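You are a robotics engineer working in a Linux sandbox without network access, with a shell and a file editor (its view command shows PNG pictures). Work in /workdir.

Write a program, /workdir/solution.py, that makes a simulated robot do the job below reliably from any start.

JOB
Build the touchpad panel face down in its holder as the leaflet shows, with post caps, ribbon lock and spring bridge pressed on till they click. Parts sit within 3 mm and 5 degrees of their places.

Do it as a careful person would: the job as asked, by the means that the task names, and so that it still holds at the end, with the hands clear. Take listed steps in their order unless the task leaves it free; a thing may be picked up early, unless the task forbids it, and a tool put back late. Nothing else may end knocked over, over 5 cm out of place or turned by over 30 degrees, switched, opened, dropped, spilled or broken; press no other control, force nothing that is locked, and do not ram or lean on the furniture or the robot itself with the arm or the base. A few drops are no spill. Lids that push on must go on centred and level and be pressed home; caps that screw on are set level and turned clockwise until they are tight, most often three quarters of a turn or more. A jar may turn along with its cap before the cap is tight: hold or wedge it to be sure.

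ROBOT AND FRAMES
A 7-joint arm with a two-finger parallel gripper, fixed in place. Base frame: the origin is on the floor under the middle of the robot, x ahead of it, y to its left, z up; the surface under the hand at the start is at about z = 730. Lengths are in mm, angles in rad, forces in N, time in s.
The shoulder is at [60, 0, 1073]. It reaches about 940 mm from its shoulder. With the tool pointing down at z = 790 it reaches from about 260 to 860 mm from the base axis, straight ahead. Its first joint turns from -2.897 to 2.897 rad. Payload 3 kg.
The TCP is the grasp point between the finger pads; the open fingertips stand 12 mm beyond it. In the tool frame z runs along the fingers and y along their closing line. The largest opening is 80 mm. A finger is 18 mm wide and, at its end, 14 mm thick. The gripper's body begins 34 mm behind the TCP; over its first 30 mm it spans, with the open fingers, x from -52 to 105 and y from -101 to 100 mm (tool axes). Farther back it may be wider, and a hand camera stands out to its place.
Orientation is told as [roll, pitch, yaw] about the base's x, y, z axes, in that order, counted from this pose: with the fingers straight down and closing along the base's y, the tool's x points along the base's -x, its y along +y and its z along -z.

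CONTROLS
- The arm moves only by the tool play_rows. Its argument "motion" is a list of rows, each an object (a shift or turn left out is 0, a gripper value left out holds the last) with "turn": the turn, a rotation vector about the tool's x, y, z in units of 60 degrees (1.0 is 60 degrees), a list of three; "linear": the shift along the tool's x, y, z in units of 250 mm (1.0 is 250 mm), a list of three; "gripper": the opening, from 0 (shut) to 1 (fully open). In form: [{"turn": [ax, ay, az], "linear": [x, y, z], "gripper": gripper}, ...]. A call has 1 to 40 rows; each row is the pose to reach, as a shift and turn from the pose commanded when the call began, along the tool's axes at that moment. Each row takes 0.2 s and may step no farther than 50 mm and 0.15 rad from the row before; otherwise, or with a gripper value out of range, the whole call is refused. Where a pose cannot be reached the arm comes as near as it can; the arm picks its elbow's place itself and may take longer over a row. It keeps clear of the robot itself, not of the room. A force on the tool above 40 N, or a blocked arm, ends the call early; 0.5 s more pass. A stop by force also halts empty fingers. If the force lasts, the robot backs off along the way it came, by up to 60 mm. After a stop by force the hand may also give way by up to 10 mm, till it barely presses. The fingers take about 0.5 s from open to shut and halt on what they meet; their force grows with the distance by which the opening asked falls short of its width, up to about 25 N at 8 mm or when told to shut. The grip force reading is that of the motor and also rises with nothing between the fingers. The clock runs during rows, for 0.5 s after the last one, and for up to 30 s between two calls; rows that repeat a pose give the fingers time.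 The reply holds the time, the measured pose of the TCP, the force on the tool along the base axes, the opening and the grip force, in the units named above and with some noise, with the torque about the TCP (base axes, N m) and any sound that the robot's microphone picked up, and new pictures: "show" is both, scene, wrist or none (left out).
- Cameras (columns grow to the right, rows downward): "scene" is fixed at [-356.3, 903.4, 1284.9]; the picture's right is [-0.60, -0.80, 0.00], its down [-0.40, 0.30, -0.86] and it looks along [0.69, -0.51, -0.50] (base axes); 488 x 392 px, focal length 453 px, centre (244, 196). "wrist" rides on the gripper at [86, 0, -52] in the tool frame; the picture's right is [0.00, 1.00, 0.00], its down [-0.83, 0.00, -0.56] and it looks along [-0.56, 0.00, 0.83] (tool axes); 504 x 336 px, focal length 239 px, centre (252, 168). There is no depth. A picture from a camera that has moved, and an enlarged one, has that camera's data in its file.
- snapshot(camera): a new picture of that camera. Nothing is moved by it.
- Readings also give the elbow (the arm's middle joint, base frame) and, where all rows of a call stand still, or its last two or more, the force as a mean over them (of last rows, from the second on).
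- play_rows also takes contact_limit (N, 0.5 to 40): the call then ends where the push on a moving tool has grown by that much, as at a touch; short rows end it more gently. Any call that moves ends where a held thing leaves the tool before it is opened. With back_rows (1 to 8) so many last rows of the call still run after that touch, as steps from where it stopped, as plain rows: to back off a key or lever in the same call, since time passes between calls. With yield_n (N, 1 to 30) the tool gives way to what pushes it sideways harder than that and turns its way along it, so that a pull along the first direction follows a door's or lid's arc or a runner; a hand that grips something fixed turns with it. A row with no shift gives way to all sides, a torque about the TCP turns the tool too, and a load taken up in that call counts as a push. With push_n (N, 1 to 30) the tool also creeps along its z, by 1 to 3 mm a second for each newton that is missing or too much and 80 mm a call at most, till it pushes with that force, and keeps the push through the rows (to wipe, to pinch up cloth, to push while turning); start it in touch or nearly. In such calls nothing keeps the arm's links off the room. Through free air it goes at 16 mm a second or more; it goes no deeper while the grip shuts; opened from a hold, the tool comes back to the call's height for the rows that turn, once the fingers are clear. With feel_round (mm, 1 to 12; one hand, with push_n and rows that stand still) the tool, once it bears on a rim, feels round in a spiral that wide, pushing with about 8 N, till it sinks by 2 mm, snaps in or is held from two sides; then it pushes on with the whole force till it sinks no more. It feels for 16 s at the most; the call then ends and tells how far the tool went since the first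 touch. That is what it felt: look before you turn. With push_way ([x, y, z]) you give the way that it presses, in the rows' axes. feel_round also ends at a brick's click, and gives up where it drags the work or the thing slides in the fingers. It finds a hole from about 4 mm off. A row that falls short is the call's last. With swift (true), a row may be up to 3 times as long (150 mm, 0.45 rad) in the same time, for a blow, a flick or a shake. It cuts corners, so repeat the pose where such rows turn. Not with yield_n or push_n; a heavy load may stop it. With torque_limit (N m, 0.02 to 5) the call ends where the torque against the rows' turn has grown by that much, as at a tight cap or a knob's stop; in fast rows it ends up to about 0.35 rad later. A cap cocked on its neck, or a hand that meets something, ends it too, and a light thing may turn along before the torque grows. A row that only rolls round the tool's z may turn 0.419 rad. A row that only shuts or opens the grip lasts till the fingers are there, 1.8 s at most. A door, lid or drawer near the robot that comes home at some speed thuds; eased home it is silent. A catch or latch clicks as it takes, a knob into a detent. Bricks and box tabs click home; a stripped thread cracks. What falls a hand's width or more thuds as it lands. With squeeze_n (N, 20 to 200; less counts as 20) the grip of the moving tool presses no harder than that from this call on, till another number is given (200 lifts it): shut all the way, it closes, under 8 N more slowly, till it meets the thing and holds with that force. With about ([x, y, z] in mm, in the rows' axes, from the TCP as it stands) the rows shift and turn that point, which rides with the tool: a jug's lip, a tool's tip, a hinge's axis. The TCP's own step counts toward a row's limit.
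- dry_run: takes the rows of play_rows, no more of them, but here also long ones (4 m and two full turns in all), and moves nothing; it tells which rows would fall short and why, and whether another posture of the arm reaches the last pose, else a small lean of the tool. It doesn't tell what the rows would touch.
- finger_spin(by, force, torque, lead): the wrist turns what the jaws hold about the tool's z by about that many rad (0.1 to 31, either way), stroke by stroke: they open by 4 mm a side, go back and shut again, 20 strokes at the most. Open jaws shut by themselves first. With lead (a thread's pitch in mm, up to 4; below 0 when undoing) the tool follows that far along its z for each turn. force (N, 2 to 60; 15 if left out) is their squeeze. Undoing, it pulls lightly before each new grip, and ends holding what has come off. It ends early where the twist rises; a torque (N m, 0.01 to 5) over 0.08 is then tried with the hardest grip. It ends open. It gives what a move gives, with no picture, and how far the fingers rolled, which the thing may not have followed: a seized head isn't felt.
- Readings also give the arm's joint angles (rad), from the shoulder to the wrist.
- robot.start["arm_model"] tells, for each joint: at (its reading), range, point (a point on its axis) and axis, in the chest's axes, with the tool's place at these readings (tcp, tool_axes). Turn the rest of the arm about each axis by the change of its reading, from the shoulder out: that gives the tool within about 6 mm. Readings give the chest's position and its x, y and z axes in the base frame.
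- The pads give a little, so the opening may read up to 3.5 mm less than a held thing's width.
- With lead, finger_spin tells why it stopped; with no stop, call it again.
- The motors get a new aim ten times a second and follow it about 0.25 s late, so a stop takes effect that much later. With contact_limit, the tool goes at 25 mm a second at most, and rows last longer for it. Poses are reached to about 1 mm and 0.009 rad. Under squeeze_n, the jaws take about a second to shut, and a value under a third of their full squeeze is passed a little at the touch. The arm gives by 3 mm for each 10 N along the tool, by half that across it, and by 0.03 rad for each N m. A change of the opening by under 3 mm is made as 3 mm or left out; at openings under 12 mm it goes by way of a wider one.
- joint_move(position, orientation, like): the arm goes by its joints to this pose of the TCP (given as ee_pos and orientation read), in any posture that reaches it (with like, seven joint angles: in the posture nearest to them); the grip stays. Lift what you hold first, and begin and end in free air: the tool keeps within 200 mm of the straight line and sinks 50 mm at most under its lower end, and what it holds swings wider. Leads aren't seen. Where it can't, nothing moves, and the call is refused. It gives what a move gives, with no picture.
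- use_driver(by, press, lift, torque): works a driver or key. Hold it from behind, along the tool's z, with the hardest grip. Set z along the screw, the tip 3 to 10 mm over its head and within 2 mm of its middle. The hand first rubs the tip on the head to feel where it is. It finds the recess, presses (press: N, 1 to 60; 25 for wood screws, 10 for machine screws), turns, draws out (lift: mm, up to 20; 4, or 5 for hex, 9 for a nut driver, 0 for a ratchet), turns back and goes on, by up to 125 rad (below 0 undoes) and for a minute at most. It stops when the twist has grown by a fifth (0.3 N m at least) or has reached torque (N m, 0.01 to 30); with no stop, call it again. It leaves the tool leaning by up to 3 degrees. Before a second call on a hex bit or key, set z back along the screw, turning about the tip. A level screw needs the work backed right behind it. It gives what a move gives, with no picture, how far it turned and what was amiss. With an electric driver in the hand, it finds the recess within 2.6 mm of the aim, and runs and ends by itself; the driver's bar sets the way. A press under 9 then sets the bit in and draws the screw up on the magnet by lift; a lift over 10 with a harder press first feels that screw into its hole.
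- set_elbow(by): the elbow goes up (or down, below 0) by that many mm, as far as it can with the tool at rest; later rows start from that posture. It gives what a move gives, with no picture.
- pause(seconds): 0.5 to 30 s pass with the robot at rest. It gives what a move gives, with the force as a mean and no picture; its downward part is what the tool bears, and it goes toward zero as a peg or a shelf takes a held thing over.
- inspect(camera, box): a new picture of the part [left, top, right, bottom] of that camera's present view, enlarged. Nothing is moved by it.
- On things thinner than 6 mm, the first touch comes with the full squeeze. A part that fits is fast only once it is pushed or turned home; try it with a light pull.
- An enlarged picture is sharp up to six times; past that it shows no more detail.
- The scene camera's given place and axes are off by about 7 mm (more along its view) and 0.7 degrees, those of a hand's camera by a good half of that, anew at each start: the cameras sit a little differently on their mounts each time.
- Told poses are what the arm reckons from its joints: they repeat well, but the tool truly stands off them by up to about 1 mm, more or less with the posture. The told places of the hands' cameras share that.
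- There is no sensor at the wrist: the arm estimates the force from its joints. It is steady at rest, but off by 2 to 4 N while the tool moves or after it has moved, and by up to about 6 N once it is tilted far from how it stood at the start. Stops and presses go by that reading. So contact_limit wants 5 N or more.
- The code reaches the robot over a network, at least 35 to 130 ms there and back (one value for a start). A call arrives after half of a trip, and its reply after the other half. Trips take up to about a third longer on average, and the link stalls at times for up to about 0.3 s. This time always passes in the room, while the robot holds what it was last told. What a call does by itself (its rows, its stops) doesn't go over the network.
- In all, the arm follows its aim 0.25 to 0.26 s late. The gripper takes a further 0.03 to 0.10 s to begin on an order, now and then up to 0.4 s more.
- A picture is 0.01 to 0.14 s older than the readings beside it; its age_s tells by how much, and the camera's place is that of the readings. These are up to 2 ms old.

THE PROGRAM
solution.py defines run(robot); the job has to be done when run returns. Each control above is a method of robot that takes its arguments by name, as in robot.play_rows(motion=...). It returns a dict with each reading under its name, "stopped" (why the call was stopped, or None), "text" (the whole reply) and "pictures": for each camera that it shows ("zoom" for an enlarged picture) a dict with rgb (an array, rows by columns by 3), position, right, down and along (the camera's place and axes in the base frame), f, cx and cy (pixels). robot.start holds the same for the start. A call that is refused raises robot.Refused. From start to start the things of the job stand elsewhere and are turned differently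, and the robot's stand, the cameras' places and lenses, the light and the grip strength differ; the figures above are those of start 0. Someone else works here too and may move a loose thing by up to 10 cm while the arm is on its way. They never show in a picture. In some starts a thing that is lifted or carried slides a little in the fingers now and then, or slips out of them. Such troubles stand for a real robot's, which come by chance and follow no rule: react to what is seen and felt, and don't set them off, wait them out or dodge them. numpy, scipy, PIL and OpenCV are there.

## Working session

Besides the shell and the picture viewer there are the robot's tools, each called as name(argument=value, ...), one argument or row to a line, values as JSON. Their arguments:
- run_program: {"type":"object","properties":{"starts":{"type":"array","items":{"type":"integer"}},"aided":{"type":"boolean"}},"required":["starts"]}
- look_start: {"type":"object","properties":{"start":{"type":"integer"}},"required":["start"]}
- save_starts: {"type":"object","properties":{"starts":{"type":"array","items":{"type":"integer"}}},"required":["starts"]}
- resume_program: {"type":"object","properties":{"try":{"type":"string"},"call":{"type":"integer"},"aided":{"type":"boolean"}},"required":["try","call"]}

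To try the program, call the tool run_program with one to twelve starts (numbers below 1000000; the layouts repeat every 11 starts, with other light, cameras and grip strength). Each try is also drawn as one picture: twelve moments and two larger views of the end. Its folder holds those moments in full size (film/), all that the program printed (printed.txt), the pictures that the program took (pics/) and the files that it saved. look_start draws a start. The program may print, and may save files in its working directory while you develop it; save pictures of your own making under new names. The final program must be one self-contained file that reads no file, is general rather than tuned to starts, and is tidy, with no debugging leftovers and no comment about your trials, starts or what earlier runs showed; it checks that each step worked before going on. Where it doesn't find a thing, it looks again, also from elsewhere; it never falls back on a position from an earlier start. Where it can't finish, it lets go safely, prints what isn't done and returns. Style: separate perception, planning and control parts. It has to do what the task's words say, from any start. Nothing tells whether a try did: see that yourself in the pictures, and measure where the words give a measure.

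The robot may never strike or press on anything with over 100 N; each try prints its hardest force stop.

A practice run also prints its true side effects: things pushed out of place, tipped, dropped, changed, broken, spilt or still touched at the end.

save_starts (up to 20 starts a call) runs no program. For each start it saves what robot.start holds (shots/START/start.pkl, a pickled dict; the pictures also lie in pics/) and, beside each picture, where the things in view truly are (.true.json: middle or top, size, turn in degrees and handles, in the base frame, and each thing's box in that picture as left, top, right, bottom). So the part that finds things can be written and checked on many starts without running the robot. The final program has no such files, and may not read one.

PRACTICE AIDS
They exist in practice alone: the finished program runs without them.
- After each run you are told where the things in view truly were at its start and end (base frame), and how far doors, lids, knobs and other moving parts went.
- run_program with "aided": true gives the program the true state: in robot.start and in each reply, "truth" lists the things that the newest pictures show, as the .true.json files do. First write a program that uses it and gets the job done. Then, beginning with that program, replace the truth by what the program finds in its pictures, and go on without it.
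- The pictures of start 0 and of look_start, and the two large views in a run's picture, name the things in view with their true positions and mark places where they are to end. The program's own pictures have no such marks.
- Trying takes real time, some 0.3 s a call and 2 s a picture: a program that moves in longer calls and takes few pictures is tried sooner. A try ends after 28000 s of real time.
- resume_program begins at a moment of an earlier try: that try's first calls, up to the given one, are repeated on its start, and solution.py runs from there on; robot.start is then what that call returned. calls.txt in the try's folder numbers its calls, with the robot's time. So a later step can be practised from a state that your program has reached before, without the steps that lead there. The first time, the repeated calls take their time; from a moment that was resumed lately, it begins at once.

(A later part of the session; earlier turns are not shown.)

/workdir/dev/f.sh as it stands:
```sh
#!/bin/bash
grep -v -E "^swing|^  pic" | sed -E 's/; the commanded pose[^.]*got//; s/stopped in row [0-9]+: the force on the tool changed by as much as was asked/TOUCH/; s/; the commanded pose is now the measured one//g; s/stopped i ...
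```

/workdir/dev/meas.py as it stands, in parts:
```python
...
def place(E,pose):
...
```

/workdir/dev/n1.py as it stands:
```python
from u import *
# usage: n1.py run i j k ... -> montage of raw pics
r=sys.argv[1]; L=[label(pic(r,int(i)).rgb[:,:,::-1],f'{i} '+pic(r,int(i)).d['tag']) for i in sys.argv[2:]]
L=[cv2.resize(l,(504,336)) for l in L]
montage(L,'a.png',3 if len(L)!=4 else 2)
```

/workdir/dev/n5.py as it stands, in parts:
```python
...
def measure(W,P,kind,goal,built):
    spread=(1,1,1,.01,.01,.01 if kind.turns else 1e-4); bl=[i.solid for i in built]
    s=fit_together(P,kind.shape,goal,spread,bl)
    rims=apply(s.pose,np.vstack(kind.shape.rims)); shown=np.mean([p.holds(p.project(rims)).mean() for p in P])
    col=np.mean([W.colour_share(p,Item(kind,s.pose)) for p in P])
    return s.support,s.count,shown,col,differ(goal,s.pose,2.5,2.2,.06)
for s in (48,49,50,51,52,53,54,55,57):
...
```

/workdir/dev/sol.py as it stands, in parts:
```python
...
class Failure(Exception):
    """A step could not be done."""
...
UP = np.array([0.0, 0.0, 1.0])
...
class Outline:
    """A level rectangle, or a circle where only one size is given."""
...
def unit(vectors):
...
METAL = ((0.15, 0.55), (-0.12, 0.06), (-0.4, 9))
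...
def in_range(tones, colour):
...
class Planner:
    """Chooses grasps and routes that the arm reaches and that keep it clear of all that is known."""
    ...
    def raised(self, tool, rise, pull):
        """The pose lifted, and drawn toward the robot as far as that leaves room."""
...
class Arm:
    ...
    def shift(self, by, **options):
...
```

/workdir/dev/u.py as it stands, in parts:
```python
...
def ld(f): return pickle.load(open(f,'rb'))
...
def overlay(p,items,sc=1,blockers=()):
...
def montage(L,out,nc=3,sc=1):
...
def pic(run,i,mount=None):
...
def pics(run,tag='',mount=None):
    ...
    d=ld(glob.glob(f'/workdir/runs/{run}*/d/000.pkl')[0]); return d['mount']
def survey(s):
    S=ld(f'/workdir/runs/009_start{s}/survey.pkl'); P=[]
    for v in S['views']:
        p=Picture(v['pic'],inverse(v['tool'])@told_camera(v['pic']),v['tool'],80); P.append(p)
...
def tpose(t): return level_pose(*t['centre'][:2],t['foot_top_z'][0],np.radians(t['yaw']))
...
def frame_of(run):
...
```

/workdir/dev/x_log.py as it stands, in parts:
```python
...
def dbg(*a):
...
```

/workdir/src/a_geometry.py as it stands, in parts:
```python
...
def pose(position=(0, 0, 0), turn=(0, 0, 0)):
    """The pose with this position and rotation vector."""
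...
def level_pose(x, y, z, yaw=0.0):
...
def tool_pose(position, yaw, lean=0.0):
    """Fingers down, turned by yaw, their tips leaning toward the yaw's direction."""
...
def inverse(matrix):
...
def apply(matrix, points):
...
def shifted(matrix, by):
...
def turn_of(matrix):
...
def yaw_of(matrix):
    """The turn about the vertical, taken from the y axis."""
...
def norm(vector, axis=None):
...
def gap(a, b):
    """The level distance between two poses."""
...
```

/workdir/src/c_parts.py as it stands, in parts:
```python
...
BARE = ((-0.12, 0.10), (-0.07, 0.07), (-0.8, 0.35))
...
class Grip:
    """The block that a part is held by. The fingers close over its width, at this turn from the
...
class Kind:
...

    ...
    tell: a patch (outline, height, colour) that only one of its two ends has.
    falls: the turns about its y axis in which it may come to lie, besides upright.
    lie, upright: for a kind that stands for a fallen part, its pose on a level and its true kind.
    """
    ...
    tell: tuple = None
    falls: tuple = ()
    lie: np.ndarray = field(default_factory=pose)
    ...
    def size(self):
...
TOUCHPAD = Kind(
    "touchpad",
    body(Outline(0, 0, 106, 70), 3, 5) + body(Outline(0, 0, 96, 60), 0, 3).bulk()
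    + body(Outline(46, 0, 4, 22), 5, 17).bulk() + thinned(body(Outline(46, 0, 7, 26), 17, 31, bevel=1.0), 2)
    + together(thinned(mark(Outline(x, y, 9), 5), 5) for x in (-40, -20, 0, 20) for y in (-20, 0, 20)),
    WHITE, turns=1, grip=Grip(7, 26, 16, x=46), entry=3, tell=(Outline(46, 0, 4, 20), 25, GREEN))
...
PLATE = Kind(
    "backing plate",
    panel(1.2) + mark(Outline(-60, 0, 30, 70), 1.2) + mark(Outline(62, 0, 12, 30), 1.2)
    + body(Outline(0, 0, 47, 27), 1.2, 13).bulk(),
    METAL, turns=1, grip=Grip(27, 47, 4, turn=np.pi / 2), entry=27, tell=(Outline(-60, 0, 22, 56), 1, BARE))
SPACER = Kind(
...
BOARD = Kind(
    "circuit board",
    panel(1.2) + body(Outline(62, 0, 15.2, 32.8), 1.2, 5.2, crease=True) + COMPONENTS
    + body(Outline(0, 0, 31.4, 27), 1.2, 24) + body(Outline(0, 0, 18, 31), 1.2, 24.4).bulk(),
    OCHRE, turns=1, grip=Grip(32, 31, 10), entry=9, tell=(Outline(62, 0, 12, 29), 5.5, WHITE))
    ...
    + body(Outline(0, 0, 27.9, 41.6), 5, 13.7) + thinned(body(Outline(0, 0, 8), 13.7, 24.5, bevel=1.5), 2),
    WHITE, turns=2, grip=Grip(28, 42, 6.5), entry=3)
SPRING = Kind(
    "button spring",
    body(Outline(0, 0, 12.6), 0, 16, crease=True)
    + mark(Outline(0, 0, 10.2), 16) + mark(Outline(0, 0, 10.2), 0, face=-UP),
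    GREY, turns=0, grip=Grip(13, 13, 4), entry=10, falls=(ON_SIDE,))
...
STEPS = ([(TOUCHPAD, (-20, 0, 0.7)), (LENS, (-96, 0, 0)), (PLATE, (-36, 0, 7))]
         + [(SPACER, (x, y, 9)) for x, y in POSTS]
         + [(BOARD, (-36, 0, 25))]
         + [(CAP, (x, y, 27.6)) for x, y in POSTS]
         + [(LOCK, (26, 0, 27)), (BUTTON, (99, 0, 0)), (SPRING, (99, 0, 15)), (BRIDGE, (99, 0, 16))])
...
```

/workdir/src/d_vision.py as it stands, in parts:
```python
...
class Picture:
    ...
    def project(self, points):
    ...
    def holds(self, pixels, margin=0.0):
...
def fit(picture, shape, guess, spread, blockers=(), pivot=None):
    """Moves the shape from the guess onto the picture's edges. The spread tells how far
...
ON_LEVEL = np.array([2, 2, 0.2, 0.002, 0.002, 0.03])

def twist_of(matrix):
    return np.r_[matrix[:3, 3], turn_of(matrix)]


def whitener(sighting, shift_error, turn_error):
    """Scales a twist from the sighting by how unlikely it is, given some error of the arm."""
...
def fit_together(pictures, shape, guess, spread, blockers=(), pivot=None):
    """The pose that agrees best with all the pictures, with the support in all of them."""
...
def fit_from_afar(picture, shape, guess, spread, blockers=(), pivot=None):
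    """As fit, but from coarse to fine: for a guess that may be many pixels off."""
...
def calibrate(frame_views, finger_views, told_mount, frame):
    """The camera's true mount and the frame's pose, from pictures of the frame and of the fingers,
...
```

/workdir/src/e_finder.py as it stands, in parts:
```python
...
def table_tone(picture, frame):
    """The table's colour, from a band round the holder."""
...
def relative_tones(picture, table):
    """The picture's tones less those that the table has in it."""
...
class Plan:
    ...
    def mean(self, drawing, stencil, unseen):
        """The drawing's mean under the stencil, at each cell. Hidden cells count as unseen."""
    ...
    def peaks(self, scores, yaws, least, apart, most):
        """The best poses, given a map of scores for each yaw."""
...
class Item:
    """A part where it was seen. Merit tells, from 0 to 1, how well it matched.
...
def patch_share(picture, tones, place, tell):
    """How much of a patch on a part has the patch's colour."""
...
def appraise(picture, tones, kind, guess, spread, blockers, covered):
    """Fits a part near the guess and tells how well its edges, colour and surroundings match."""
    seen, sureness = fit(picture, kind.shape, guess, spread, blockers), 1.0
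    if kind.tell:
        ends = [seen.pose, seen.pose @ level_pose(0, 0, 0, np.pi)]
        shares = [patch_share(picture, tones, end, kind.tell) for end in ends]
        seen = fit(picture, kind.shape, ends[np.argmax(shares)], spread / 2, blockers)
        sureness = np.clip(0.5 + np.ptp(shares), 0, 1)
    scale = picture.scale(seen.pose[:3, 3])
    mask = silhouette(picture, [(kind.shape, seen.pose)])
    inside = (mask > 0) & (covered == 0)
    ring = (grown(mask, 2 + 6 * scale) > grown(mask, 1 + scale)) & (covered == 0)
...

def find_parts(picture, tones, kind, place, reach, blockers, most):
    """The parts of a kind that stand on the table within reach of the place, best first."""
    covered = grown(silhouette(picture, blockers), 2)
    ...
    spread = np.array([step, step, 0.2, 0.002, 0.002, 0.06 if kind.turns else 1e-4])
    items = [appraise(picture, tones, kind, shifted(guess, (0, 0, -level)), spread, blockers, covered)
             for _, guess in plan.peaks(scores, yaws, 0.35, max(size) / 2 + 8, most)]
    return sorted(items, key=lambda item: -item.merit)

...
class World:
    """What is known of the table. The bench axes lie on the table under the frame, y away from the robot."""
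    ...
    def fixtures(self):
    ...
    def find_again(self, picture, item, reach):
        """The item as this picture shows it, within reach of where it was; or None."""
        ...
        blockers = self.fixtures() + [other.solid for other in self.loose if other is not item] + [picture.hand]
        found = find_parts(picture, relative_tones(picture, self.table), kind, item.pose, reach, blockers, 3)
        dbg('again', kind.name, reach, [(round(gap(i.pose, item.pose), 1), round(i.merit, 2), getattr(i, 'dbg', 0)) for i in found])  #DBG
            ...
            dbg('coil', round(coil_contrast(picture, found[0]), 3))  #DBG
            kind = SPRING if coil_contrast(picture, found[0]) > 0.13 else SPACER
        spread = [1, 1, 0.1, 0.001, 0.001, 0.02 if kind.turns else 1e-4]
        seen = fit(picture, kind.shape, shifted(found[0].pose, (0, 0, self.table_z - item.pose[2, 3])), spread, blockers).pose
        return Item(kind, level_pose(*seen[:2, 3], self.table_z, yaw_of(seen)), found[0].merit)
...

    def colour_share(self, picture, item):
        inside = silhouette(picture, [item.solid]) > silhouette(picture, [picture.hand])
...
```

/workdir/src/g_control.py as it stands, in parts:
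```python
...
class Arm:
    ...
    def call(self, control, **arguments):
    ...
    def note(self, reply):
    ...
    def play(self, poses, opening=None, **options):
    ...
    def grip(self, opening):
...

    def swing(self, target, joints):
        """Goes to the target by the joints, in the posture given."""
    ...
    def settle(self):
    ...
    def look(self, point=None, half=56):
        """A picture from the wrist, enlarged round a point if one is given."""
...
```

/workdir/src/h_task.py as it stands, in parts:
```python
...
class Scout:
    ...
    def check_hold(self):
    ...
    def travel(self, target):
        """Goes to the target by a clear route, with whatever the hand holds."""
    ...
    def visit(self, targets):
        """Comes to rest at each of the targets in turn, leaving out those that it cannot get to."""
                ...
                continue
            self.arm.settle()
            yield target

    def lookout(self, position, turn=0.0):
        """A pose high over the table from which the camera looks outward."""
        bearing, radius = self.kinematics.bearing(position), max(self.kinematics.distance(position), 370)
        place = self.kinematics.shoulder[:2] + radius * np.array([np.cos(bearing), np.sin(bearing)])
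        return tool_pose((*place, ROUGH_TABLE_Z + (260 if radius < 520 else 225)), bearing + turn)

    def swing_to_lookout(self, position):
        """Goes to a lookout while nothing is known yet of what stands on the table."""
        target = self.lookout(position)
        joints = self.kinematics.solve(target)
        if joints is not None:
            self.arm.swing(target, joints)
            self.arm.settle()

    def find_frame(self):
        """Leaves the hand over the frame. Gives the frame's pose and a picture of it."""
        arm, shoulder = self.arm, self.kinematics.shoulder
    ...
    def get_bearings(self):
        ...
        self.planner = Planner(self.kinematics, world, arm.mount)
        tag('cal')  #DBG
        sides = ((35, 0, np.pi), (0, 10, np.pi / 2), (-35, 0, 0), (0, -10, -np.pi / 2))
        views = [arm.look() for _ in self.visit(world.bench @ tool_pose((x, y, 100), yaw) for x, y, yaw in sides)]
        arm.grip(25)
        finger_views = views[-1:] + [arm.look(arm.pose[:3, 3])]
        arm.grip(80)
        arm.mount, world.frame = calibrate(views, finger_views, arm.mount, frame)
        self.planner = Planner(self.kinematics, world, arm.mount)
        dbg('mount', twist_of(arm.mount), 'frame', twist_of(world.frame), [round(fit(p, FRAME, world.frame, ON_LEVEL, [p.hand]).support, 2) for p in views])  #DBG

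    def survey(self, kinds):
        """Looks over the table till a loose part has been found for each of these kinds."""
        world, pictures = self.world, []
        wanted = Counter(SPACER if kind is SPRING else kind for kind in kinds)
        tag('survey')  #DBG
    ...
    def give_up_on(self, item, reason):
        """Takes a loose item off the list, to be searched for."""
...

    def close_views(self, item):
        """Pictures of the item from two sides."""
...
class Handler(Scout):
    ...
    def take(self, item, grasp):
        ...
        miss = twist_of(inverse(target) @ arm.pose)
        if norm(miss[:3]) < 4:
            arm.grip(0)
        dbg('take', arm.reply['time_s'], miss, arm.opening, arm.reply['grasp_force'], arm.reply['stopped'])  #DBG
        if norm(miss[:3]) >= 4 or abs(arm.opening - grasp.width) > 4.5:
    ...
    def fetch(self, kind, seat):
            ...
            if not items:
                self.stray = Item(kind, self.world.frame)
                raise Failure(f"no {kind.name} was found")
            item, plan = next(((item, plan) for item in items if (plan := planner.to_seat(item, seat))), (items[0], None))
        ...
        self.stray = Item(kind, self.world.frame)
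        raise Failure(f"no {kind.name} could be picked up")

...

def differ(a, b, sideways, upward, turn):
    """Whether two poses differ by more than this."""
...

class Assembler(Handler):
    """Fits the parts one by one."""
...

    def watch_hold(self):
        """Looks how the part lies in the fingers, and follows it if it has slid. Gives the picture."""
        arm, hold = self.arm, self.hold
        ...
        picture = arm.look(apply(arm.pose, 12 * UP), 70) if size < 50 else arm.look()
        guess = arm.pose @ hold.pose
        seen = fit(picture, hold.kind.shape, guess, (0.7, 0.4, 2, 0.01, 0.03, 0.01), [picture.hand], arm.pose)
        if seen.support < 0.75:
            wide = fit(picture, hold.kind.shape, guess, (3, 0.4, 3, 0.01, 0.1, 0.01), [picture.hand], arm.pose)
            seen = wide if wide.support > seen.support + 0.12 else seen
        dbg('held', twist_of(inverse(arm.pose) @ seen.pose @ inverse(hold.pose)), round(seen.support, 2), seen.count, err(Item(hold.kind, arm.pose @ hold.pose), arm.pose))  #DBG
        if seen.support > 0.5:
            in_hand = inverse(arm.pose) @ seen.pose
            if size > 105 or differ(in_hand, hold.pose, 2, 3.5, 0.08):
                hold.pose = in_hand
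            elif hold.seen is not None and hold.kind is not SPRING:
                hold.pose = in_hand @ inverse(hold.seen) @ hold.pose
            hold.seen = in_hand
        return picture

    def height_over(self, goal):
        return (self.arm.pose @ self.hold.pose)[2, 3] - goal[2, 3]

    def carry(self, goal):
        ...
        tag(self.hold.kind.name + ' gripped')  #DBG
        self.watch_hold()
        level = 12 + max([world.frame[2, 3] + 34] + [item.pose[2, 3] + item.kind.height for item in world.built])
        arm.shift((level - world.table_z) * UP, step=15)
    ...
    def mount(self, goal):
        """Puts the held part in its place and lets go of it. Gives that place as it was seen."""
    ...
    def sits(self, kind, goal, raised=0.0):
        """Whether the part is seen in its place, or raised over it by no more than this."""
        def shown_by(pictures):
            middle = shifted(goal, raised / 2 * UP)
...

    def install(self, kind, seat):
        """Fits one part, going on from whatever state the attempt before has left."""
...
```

View /workdir/view/a.png

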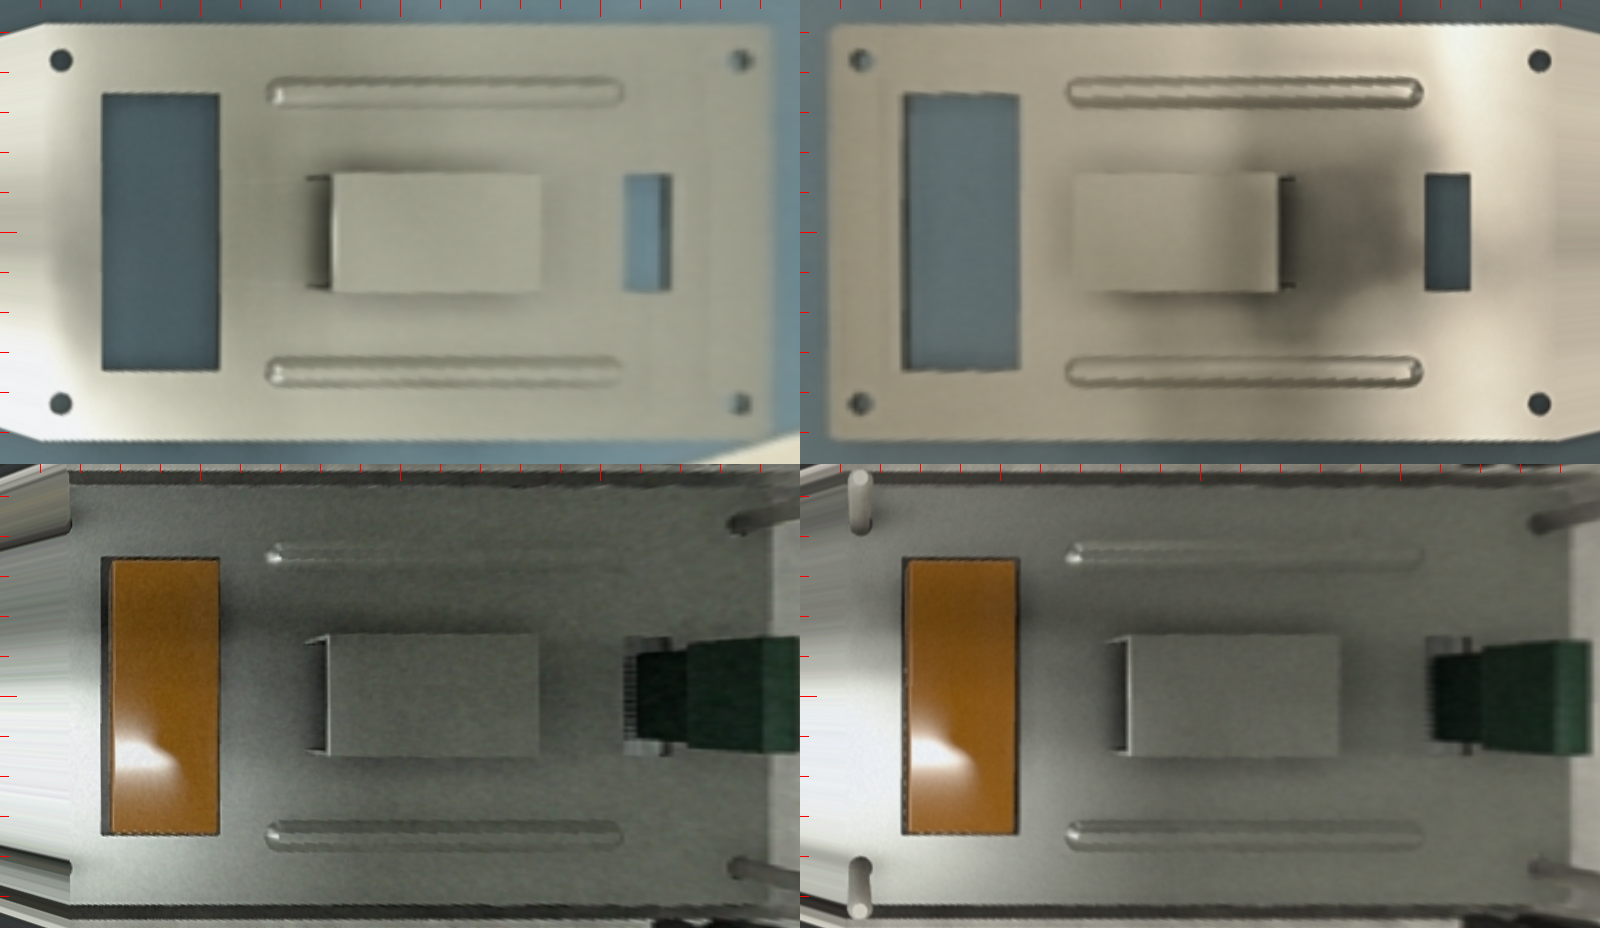

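```bash
cd /workdir && python3 - <<'E'
def sub(p,a,b,n=1):
    s=open(p).read(); assert s.count(a)>=1,(p,a); open(p,'w').write(s.replace(a,b) if n==0 else s.replace(a,b,n))
C='src/c_parts.py'; E_='src/e_finder.py'; G='src/g_control.py'; H='src/h_task.py'
sub(C,"Grip(28, 42, 6.5)","Grip(28, 42, 8)")
sub(C,"""    falls: the turns""","""    hides: a part that no longer shows once this one is in its place.
    falls: the turns""")
sub(C,"""    falls: tuple = ()""","""    hides: "Kind" = None
    falls: tuple = ()""")
sub(C,"entry=27, tell=(Outline(-60, 0, 22, 56), 1, BARE))","entry=27, tell=(Outline(-60, 0, 22, 56), 1, BARE),\n    hides=TOUCHPAD)")
sub(E_,"""    seen, sureness = fit(picture, kind.shape, guess, spread, blockers), 1.0
    if kind.tell:
        ends = [seen.pose, seen.pose @ level_pose(0, 0, 0, np.pi)]
        shares = [patch_share(picture, tones, end, kind.tell) for end in ends]
        seen = fit(picture, kind.shape, ends[np.argmax(shares)], spread / 2, blockers)
        sureness = np.clip(0.5 + np.ptp(shares), 0, 1)
""","""    if kind.tell:
        ends = [fit_from_afar(picture, kind.shape, guess @ level_pose(0, 0, 0, end), 2 * spread, blockers)
                for end in (0, np.pi)]
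        shares = [patch_share(picture, tones, end.pose, kind.tell) for end in ends]
        seen, sureness = ends[np.argmax(shares)], np.clip(0.5 + np.ptp(shares), 0, 1)
    else:
        seen, sureness = fit(picture, kind.shape, guess, spread, blockers), 1.0
""")
sub(E_,'''def find_parts(picture, tones, kind, place, reach, blockers, most):
    """The parts of a kind that stand on the table within reach of the place, best first."""''','''def find_parts(picture, tones, kind, place, reach, blockers, most, hints=()):
    """The parts of a kind that stand on the table within reach of the place, or at the hinted poses. Best first."""''')
sub(E_,'''    items = [appraise(picture, tones, kind, shifted(guess, (0, 0, -level)), spread, blockers, covered)
             for _, guess in plan.peaks(scores, yaws, 0.35, max(size) / 2 + 8, most)]
''','''    guesses = [shifted(guess, -level * UP) for _, guess in plan.peaks(scores, yaws, 0.35, max(size) / 2 + 8, most)]
    items = [appraise(picture, tones, kind, guess, spread, blockers, covered) for guess in [*guesses, *hints]]
''')
sub(E_,"kind, item.pose, reach, blockers, 3)","kind, item.pose, reach, blockers, 3,\n                           [item.pose])")
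sub(E_,"shifted(found[0].pose, (0, 0, self.table_z - item.pose[2, 3])), spread","found[0].pose, spread")
sub(E_,'''    def colour_share(''','''    def shows(self, pictures, item, raised):
        """Whether the pictures show a part in this place, or raised over it by no more than this."""
        kind, middle = item.kind, shifted(item.pose, raised / 2 * UP)
        spread = (1, 1, 1 + raised / 2, 0.01, 0.01, 0.01 if kind.turns else 1e-4)
        seen = fit_together(pictures, kind.shape, middle, spread, [other.solid for other in self.built])
        rims = apply(middle, np.vstack(kind.shape.rims))
        in_view = max((picture.holds(picture.project(rims)).mean() for picture in pictures), default=0)
        colour = max((self.colour_share(picture, Item(kind, seen.pose)) for picture in pictures), default=0)
        under = max((fit_together(pictures, *other.solid, ON_LEVEL).support
                     for other in self.built if other.kind is kind.hides), default=0)
        dbg('placed', twist_of(inverse(item.pose) @ seen.pose), round(seen.support, 2), seen.count, round(in_view, 2), round(colour, 2), round(under, 2), err(item))  #DBG
        return (seen.support > 0.58 and in_view > 0.7 and colour > 0.3 and under < 0.55
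                and not differ(middle, seen.pose, 2.8, 2.2 + raised / 2, 0.06))

    def colour_share(''')
s=open(H).read()
a=s.index('def differ('); b=s.index('class Assembler'); d=s[a:b]; s=s[:a]+s[b:]
open('src/a_geometry.py','a').write('')
g=open('src/a_geometry.py').read().rstrip('\n')+'\n\n\n'+'''def twist_of(matrix):
    return np.r_[matrix[:3, 3], turn_of(matrix)]


'''+d.rstrip('\n')+'\n\n'
open('src/a_geometry.py','w').write(g)
sub('src/d_vision.py','''def twist_of(matrix):
    return np.r_[matrix[:3, 3], turn_of(matrix)]


''','')
a=s.index('        def shown_by(pictures):'); b=s.index('    def install(')
s=s[:a]+'''        item = Item(kind, goal)
        tag(kind.name + ' placed')  #DBG
        picture = self.arm.look(apply(goal, 8 * UP), 84) if kind.size.max() < 50 else self.arm.look()
        return self.world.shows([picture], item, raised) or self.world.shows(self.close_views(item), item, raised)

'''+s[b:]
a=s.index("        tag('cal')  #DBG"); b=s.index('    def survey(')
s=s[:a]+'''        tag('cal')  #DBG
        sides = ((35, 0, np.pi), (0, 10, np.pi / 2), (-35, 0, 0), (0, -10, -np.pi / 2))
        for height in (100, 130, 85):
            views = [arm.look() for _ in self.visit(world.bench @ tool_pose((x, y, height), yaw) for x, y, yaw in sides)]
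            arm.grip(25)
            finger_views = views[-1:] + [arm.look(arm.pose[:3, 3])]
            arm.grip(80)
            arm.mount, world.frame, agreed = calibrate(views, finger_views, arm.mount, world.frame)
            self.planner = Planner(self.kinematics, world, arm.mount)
            dbg('mount', twist_of(arm.mount), 'frame', twist_of(world.frame), agreed)  #DBG
            if agreed:
                return

'''+s[b:]
a=s.index("        arm.settle()\n        near = world.find_again"); b=s.index("    def close_views(")
s=s[:a]+'''        arm.settle()
        stand = arm.pose
        seen = world.find_again(arm.look(apply(item.pose, 8 * UP), 56 if size < 50 else 84), item, 16) if size < 80 else None
        seen = seen or world.find_again(arm.look(), item, 130)
        if seen is None:
            for _ in self.visit([self.lookout(self.planner.raised(item.pose, 0, 100)[:3, 3])]):
                seen = world.find_again(arm.look(), item, 150)
        if seen is None:
            self.give_up_on(item, "is not where it was")
        if item.kind.turns == 2 and abs(yaw_of(inverse(item.pose) @ seen.pose)) > np.pi / 2:
            seen.pose = seen.pose @ level_pose(0, 0, 0, np.pi)
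        expected = seen.kind is item.kind and not differ(item.pose, seen.pose, 8, 1, 0.15)
        dbg('examined', seen.kind.name, twist_of(inverse(item.pose) @ seen.pose), expected, err(seen))  #DBG
        item.kind, item.pose = seen.kind, seen.pose
        if expected and differ(stand, arm.pose, 5, 5, 0.05):
            self.travel(stand)
        return expected

'''+s[b:]
s=s.replace("""        if norm(miss[:3]) < 4:
            arm.grip(0)
""","""        if norm(miss[:3]) < 4:
            arm.shut()
""")
a=s.index("        guess = arm.pose @ hold.pose\n"); b=s.index("    def height_over(")
s=s[:a]+'''        guess = arm.pose @ hold.pose
        seen = fit(picture, hold.kind.shape, guess, (0.7, 0.4, 2, 0.01, 0.03, 0.01), [picture.hand], arm.pose)
        if lifted and seen.support < 0.75:
            slid = (2, 0.4, 5, 0.01, 0.1, 0.01) if size > 50 else (0.7, 0.4, 5, 0.01, 0.03, 0.01)
            wide = fit(picture, hold.kind.shape, guess, slid, [picture.hand], arm.pose)
            seen = wide if wide.support > seen.support + 0.12 else seen
        dbg('held', twist_of(inverse(arm.pose) @ seen.pose @ inverse(hold.pose)), round(seen.support, 2), seen.count, err(Item(hold.kind, arm.pose @ hold.pose), arm.pose))  #DBG
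        if seen.support > 0.5:
            in_hand = inverse(arm.pose) @ seen.pose
            plain = differ(in_hand, hold.pose, 2, 3.5, 0.08)
            if size > 105 or (lifted and plain):
                hold.pose = in_hand
            elif hold.seen is not None and hold.kind is not SPRING:
                hold.pose = in_hand @ inverse(hold.seen) @ hold.pose
            hold.seen = in_hand if lifted or not plain else None
        return picture

'''+s[b:]
s=s.replace('''    def watch_hold(self):
        """Looks how the part lies in the fingers, and follows it if it has slid. Gives the picture."""''','''    def watch_hold(self, lifted=True):
        """Looks how the part lies in the fingers, and follows it if it has slid. A small part is known
        better from where it stood on the table, so only its changes count. Gives the picture."""''')
s=s.replace("        self.watch_hold()\n        level","        self.watch_hold(lifted=False)\n        level")
open(H,'w').write(s)
sub(G,'''    def swing(''','''    def shut(self):
        """Shuts the fingers softly, as a part that jams under the first of them jolts the arm, then fully."""
        self.play([self.pose] * 2, 0, squeeze_n=20)
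        self.note(self.call("play_rows", motion=[{"gripper": 0.0}], squeeze_n=200))

    def swing(''')
E
cd dev && cat > n7.py <<'E'
from u import *
sol.err=lambda *a:''
KN={k.name:k for k,_ in STEPS}
R={}
for r in sorted(glob.glob('../runs/018_start*')):
    r=r[8:]
    if r.endswith('56'): continue
    F=frame_of(r); W=World(F,table_tone(pic(r,1),F))
    for p in pics(r,''):
        tg=p.d['tag']
        for kind in (TOUCHPAD,PLATE,BOARD):
            if tg not in (kind.name+' table','survey'): continue
            T=[t for t in p.d['truth'] if t['name']==kind.name]
            if not T: continue
            t=T[0]; P=tpose(t); P[2,3]=W.table_z
            if p.holds(p.project(apply(P,np.vstack(kind.shape.rims)))).mean()<.7: continue
            f=find_parts(p,relative_tones(p,W.table),kind,P@level_pose(33,21,0,.3),130,W.fixtures()+[p.hand],3)
            b=f[0] if f else None
            R.setdefault((kind.name,tg=='survey'),[]).append((b.merit,gap(b.pose,P),abs(yaw_of(inverse(P)@b.pose)),int(r[-2:]),p.i) if b else (0,99,0,int(r[-2:]),p.i))
for k,v in R.items():
    v=np.array(v); print(k,len(v),'median',np.median(v,0)[:3].round(2),'bad',v[(v[:,1]>4)|(v[:,2]>.05)|(v[:,0]<.3)].round(2).tolist())
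E
python3 n7.py
```

```text
('touchpad', True) 31 median [0.85 1.   0.  ] bad [[0.12, 18.17, 2.05, 48.0, 9.0]]
('backing plate', True) 33 median [0.81 1.17 0.  ] bad [[0.0, 99.0, 0.0, 47.0, 9.0], [0.0, 99.0, 0.0, 48.0, 17.0], [0.16, 20.26, 0.0, 49.0, 9.0], [0.0, 99.0, 0.0, 51.0, 9.0], [0.0, 99.0, 0.0, 53.0, 9.0], [0.0, 99.0, 0.0, 54.0, 9.0], [0.0, 99.0, 0.0, 55.0, 9.0], [0.0, 99.0, 0.0, 55.0, 10.0], [0.0, 99.0, 0.0, 57.0, 9.0]]
('circuit board', True) 25 median [0.73 0.84 0.01] bad []
('touchpad', False) 13 median [0.92 0.82 0.  ] bad []
('backing plate', False) 27 median [0.75 0.58 0.01] bad [[0.32, 18.5, 0.01, 47.0, 23.0], [0.32, 18.34, 0.01, 47.0, 25.0], [0.33, 17.91, 0.01, 47.0, 27.0], [0.33, 18.32, 0.01, 47.0, 29.0], [0.39, 11.58, 0.01, 47.0, 31.0], [0.34, 19.01, 0.01, 47.0, 32.0], [0.32, 17.87, 0.01, 47.0, 33.0]]
('circuit board', False) 11 median [0.79 0.68 0.01] bad []
```

```bash
cd /workdir && python3 - <<'E'
def sub(p,a,b,n=1):
    s=open(p).read(); assert s.count(a)>=1,(p,a); open(p,'w').write(s.replace(a,b) if n==0 else s.replace(a,b,n))
E_='src/e_finder.py'
sub(E_,"""    if kind.tell:
        ends = [fit_from_afar(picture, kind.shape, guess @ level_pose(0, 0, 0, end), 2 * spread, blockers)
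                for end in (0, np.pi)]
        shares = [patch_share(picture, tones, end.pose, kind.tell) for end in ends]
        seen, sureness = ends[np.argmax(shares)], np.clip(0.5 + np.ptp(shares), 0, 1)
    else:
        seen, sureness = fit(picture, kind.shape, guess, spread, blockers), 1.0
""","""    seen, sureness = fit(picture, kind.shape, guess, spread, blockers), 1.0
    if kind.tell:
        ends = [seen.pose, seen.pose @ level_pose(0, 0, 0, np.pi)]
        shares = [patch_share(picture, tones, end, kind.tell) for end in ends]
        seen = fit(picture, kind.shape, ends[np.argmax(shares)], spread / 2, blockers)
        sureness = np.clip(0.5 + np.ptp(shares), 0, 1)
""")
sub(E_,"""    guesses = [shifted(guess, -level * UP) for _, guess in plan.peaks(scores, yaws, 0.35, max(size) / 2 + 8, most)]
""","""    guesses = [guess @ pose((along, 0, -level)) for _, guess in plan.peaks(scores, yaws, 0.35, max(size) / 2 + 8, most)
               for along in ((0, -15, 15) if max(size) > 150 else (0,))]
""")
E
cd dev; python3 n7.py; sed -i 's/    return s.support,s.count,shown,col,differ(goal,s.pose,2.5,2.2,.06)/    W.built=built; return s.support,s.count,shown,col,not W.shows(P,Item(kind,goal),0)/; s/^R={}/R={}; sol.err=lambda *a:0/' n5.py; echo "for k,(a,b) in R.items(): print(k,'missed',sum(x[4] for x in a),'false',sum(not x[4] for x in b))" >> n5.py; python3 n5.py | tail -10
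```

```text
('touchpad', True) 31 median [0.85 0.99 0.  ] bad [[0.13, 13.65, 2.19, 48.0, 9.0]]
('backing plate', True) 33 median [0.81 1.17 0.  ] bad [[0.0, 99.0, 0.0, 47.0, 9.0], [0.0, 99.0, 0.0, 48.0, 17.0], [0.25, 50.8, 3.14, 49.0, 9.0], [0.0, 99.0, 0.0, 51.0, 9.0], [0.0, 99.0, 0.0, 53.0, 9.0], [0.0, 99.0, 0.0, 54.0, 9.0], [0.0, 99.0, 0.0, 55.0, 9.0], [0.0, 99.0, 0.0, 55.0, 10.0], [0.0, 99.0, 0.0, 57.0, 9.0]]
('circuit board', True) 25 median [0.73 0.86 0.01] bad []
('touchpad', False) 13 median [0.92 0.8  0.  ] bad []
('backing plate', False) 27 median [0.75 1.64 0.01] bad [[0.42, 47.7, 3.13, 47.0, 22.0], [0.41, 48.12, 3.13, 47.0, 23.0], [0.41, 47.78, 3.13, 47.0, 24.0], [0.41, 48.07, 3.13, 47.0, 25.0], [0.42, 47.61, 3.13, 47.0, 26.0], [0.41, 47.53, 3.13, 47.0, 27.0], [0.41, 47.57, 3.13, 47.0, 28.0], [0.41, 48.01, 3.13, 47.0, 29.0], [0.41, 47.6, 3.13, 47.0, 30.0], [0.39, 47.76, 3.13, 47.0, 31.0], [0.37, 47.77, 3.13, 47.0, 32.0], [0.4, 47.48, 3.13, 47.0, 33.0]]
('circuit board', False) 11 median [0.79 0.68 0.01] bad []
touchpad missed 0 false 0
display lens missed 0 false 0
backing plate missed 0 false 0
grey spacer missed 0 false 0
circuit board missed 0 false 0
post cap missed 0 false 0
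ribbon lock missed 0 false 0
button spring missed 0 false 0
door button missed 0 false 0
spring bridge missed 0 false 0
```

```bash
cd /workdir/dev && cat > n8.py <<'E'
from u import *
r='018_start47'; F=frame_of(r); W=World(F,table_tone(pic(r,1),F)); L=[]
for i in (22,23,9):
    p=pic(r,i); t=relative_tones(p,W.table); T=[t for t in p.d['truth'] if t['name']=='backing plate'][0]; P=tpose(T); P[2,3]=W.table_z
    f=find_parts(p,t,PLATE,P@level_pose(33,21,0,.3),130,W.fixtures()+[p.hand],3); print([(x.pose[:2,3].round(),round(x.merit,2)) for x in f],P[:2,3])
    L+=[overlay(p,[(PLATE.shape,P)]+[(PLATE.shape,x.pose) for x in f[:1]]),np.dstack([255*in_range(t,BARE),255*in_range(t,METAL),0*t[...,0]]).astype(np.uint8)]
montage(L,'a.png',2)
E
python3 n8.py
```

```text
[(array([218., 781.]), np.float64(0.42)), (array([237., 759.]), np.float64(0.3)), (array([237., 759.]), np.float64(0.28))] [249. 745.]
[(array([218., 781.]), np.float64(0.41)), (array([218., 781.]), np.float64(0.41)), (array([237., 759.]), np.float64(0.32))] [249. 745.]
[] [259. 791.]
```

View /workdir/view/a.png

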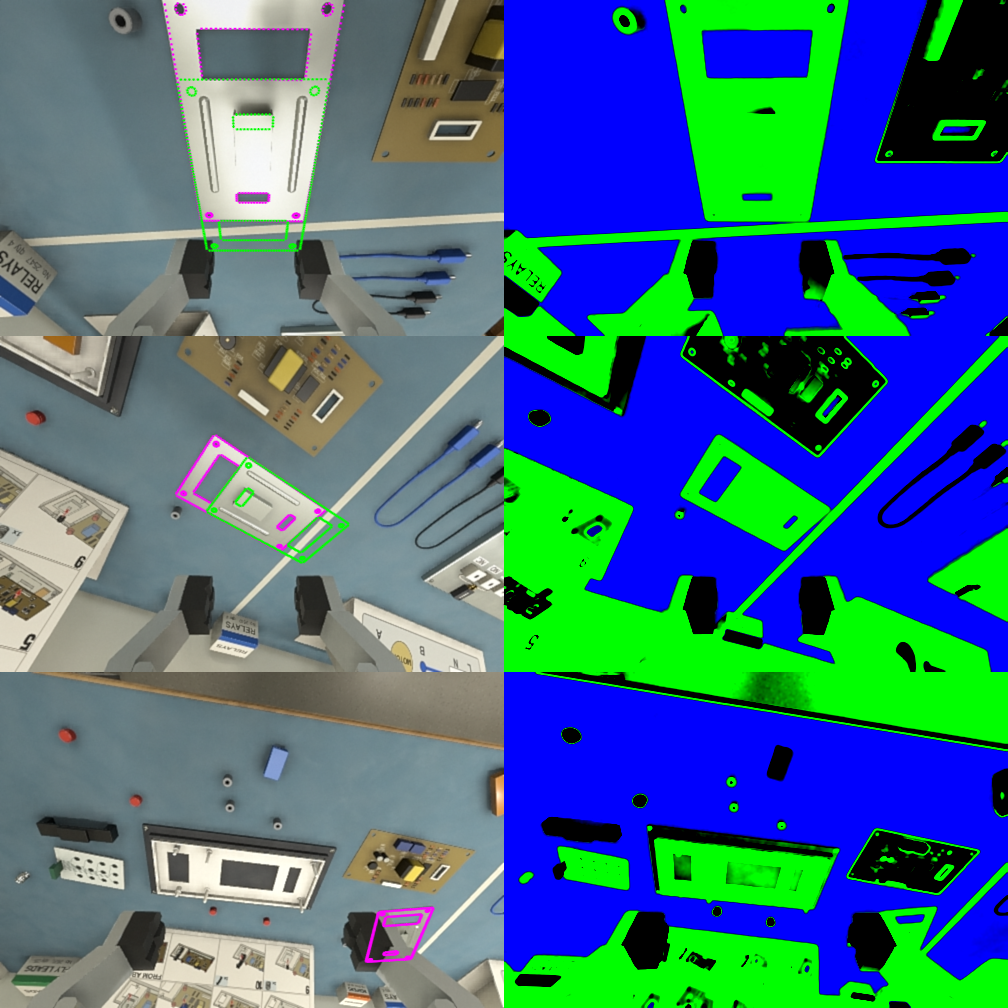

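```bash
cd /workdir && sed -i 's/for along in ((0, -15, 15) if max(size) > 150 else (0,))\]/for along in (range(-45, 46, 15) if max(size) > 150 else (0,))]/' src/e_finder.py && cd dev && time python3 n7.py
```

```text
('touchpad', True) 31 median [0.85 0.99 0.  ] bad [[0.13, 13.65, 2.19, 48.0, 9.0]]
('backing plate', True) 33 median [0.81 1.17 0.  ] bad [[0.0, 99.0, 0.0, 47.0, 9.0], [0.0, 99.0, 0.0, 48.0, 17.0], [0.0, 99.0, 0.0, 51.0, 9.0], [0.0, 99.0, 0.0, 53.0, 9.0], [0.0, 99.0, 0.0, 54.0, 9.0], [0.0, 99.0, 0.0, 55.0, 9.0], [0.0, 99.0, 0.0, 55.0, 10.0], [0.0, 99.0, 0.0, 57.0, 9.0]]
('circuit board', True) 25 median [0.73 0.86 0.01] bad []
('touchpad', False) 13 median [0.92 0.8  0.  ] bad []
('backing plate', False) 27 median [0.82 0.46 0.01] bad []
('circuit board', False) 11 median [0.79 0.68 0.01] bad []
real	1m5.516s
user	1m5.656s
sys	0m1.150s
```

```bash
cd /workdir/dev && cat > n9.py <<'E'
from u import *
S={'grey spacer':[],'button spring':[]}
for d in sorted(glob.glob('../runs/01[678]_start*')):
    r=d[8:]; L=open(d+'/log.txt').read().split('\n'); i=None
    for k,l in enumerate(L):
        if l.startswith('  pic'): i=int(l.split()[1])
        if l.startswith('coil'):
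            p=ld(d+'/d/%03d.pkl'%i); T=[t for t in p['truth'] or [] if t['name'] in S]
            if not T: continue
            t=min(T,key=lambda t:norm(np.array(t['centre'])-apply(p['tool'],(0,0,65))))
            S[t['name']].append((float(l.split()[1]),r[-2:],i,round(p['pic']['f'])))
for k,v in S.items(): v=sorted(v); print(k,len(v),v[:5],v[-5:])
E
python3 n9.py
```

```text
grey spacer 159 [(0.021, '30', 40, 717), (0.022, '37', 31, 717), (0.022, '57', 30, 717), (0.023, '47', 40, 717), (0.024, '24', 38, 717)] [(0.042, '56', 46, 717), (0.045, '40', 42, 717), (0.049, '53', 25, 717), (0.059, '53', 31, 239), (0.073, '32', 31, 239)]
button spring 68 [(0.142, '54', 72, 717), (0.145, '54', 73, 717), (0.168, '32', 73, 717), (0.172, '43', 72, 717), (0.196, '29', 126, 717)] [(0.307, '53', 74, 717), (0.317, '43', 73, 717), (0.328, '33', 26, 717), (0.328, '33', 75, 717), (0.335, '53', 40, 717)]
```

```bash
cd /workdir && sed -i 's/coil_contrast(picture, found\[0\]) > 0.13/coil_contrast(picture, found[0]) > 0.1/' src/e_finder.py && python3 - <<'E'
p='src/h_task.py'; s=open(p).read()
s=s.replace('''        self.stray = Item(kind, self.world.frame)
        raise Failure(f"no {kind.name} could be picked up")''','''        raise Failure(f"no {kind.name} could be picked up")''')
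open(p,'w').write(s)
E
cat > dev/x_drop.py <<'E'

# ---- dev experiment: let parts go in mid-carry, to try the recovery
_carry=Assembler.carry; _done=set(); _rng=[]
def _c(A,goal):
    arm,w,kind=A.arm,A.world,A.hold.kind; n=len(A.steps)
    if not _rng: _rng.append(np.random.default_rng(int(abs(arm.mount[0,3])*1e5)%100000))
    rng=_rng[0]
    if n in _done or rng.random()>(0.5 if kind.falls else 0.25): _done.add(n); return _carry(A,goal)
    _done.add(n)
    level=12+max([w.frame[2,3]+34]+[i.pose[2,3]+i.kind.height for i in w.built])
    arm.shift((level-w.table_z)*UP,step=15); A.check_hold()
    end=shifted(goal,(level-goal[2,3])*UP)@inverse(A.hold.pose); u=rng.uniform(.15,.9); d=unit(end[:3,3]-arm.pose[:3,3])
    at=shifted(end,(1-u)*(arm.pose[:3,3]-end[:3,3])); v=rng.uniform(10,40)*min(1,(1.1-u)*4)
    try: A.travel(shifted(at,-3*v*d))
    except NoWay: return _carry(A,goal)
    o=arm.opening; rows=[]
    for k in range(1,7):
        c=inverse(arm.pose)@shifted(arm.pose,min(k,5)*v*d); rows.append(dict(linear=(c[:3,3]/250).tolist(),gripper=0 if k<3 else min(1,(o+8)/80)))
    arm.note(arm.robot.play_rows(motion=rows)); arm.grip(0); dbg('INJECT',kind.name,round(u,2),round(v*5))
    A.check_hold(); _carry(A,goal)
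Assembler.carry=_c
E
dev/build.sh dev/x_log.py dev/x_drop.py
```

```text
(no output)
```

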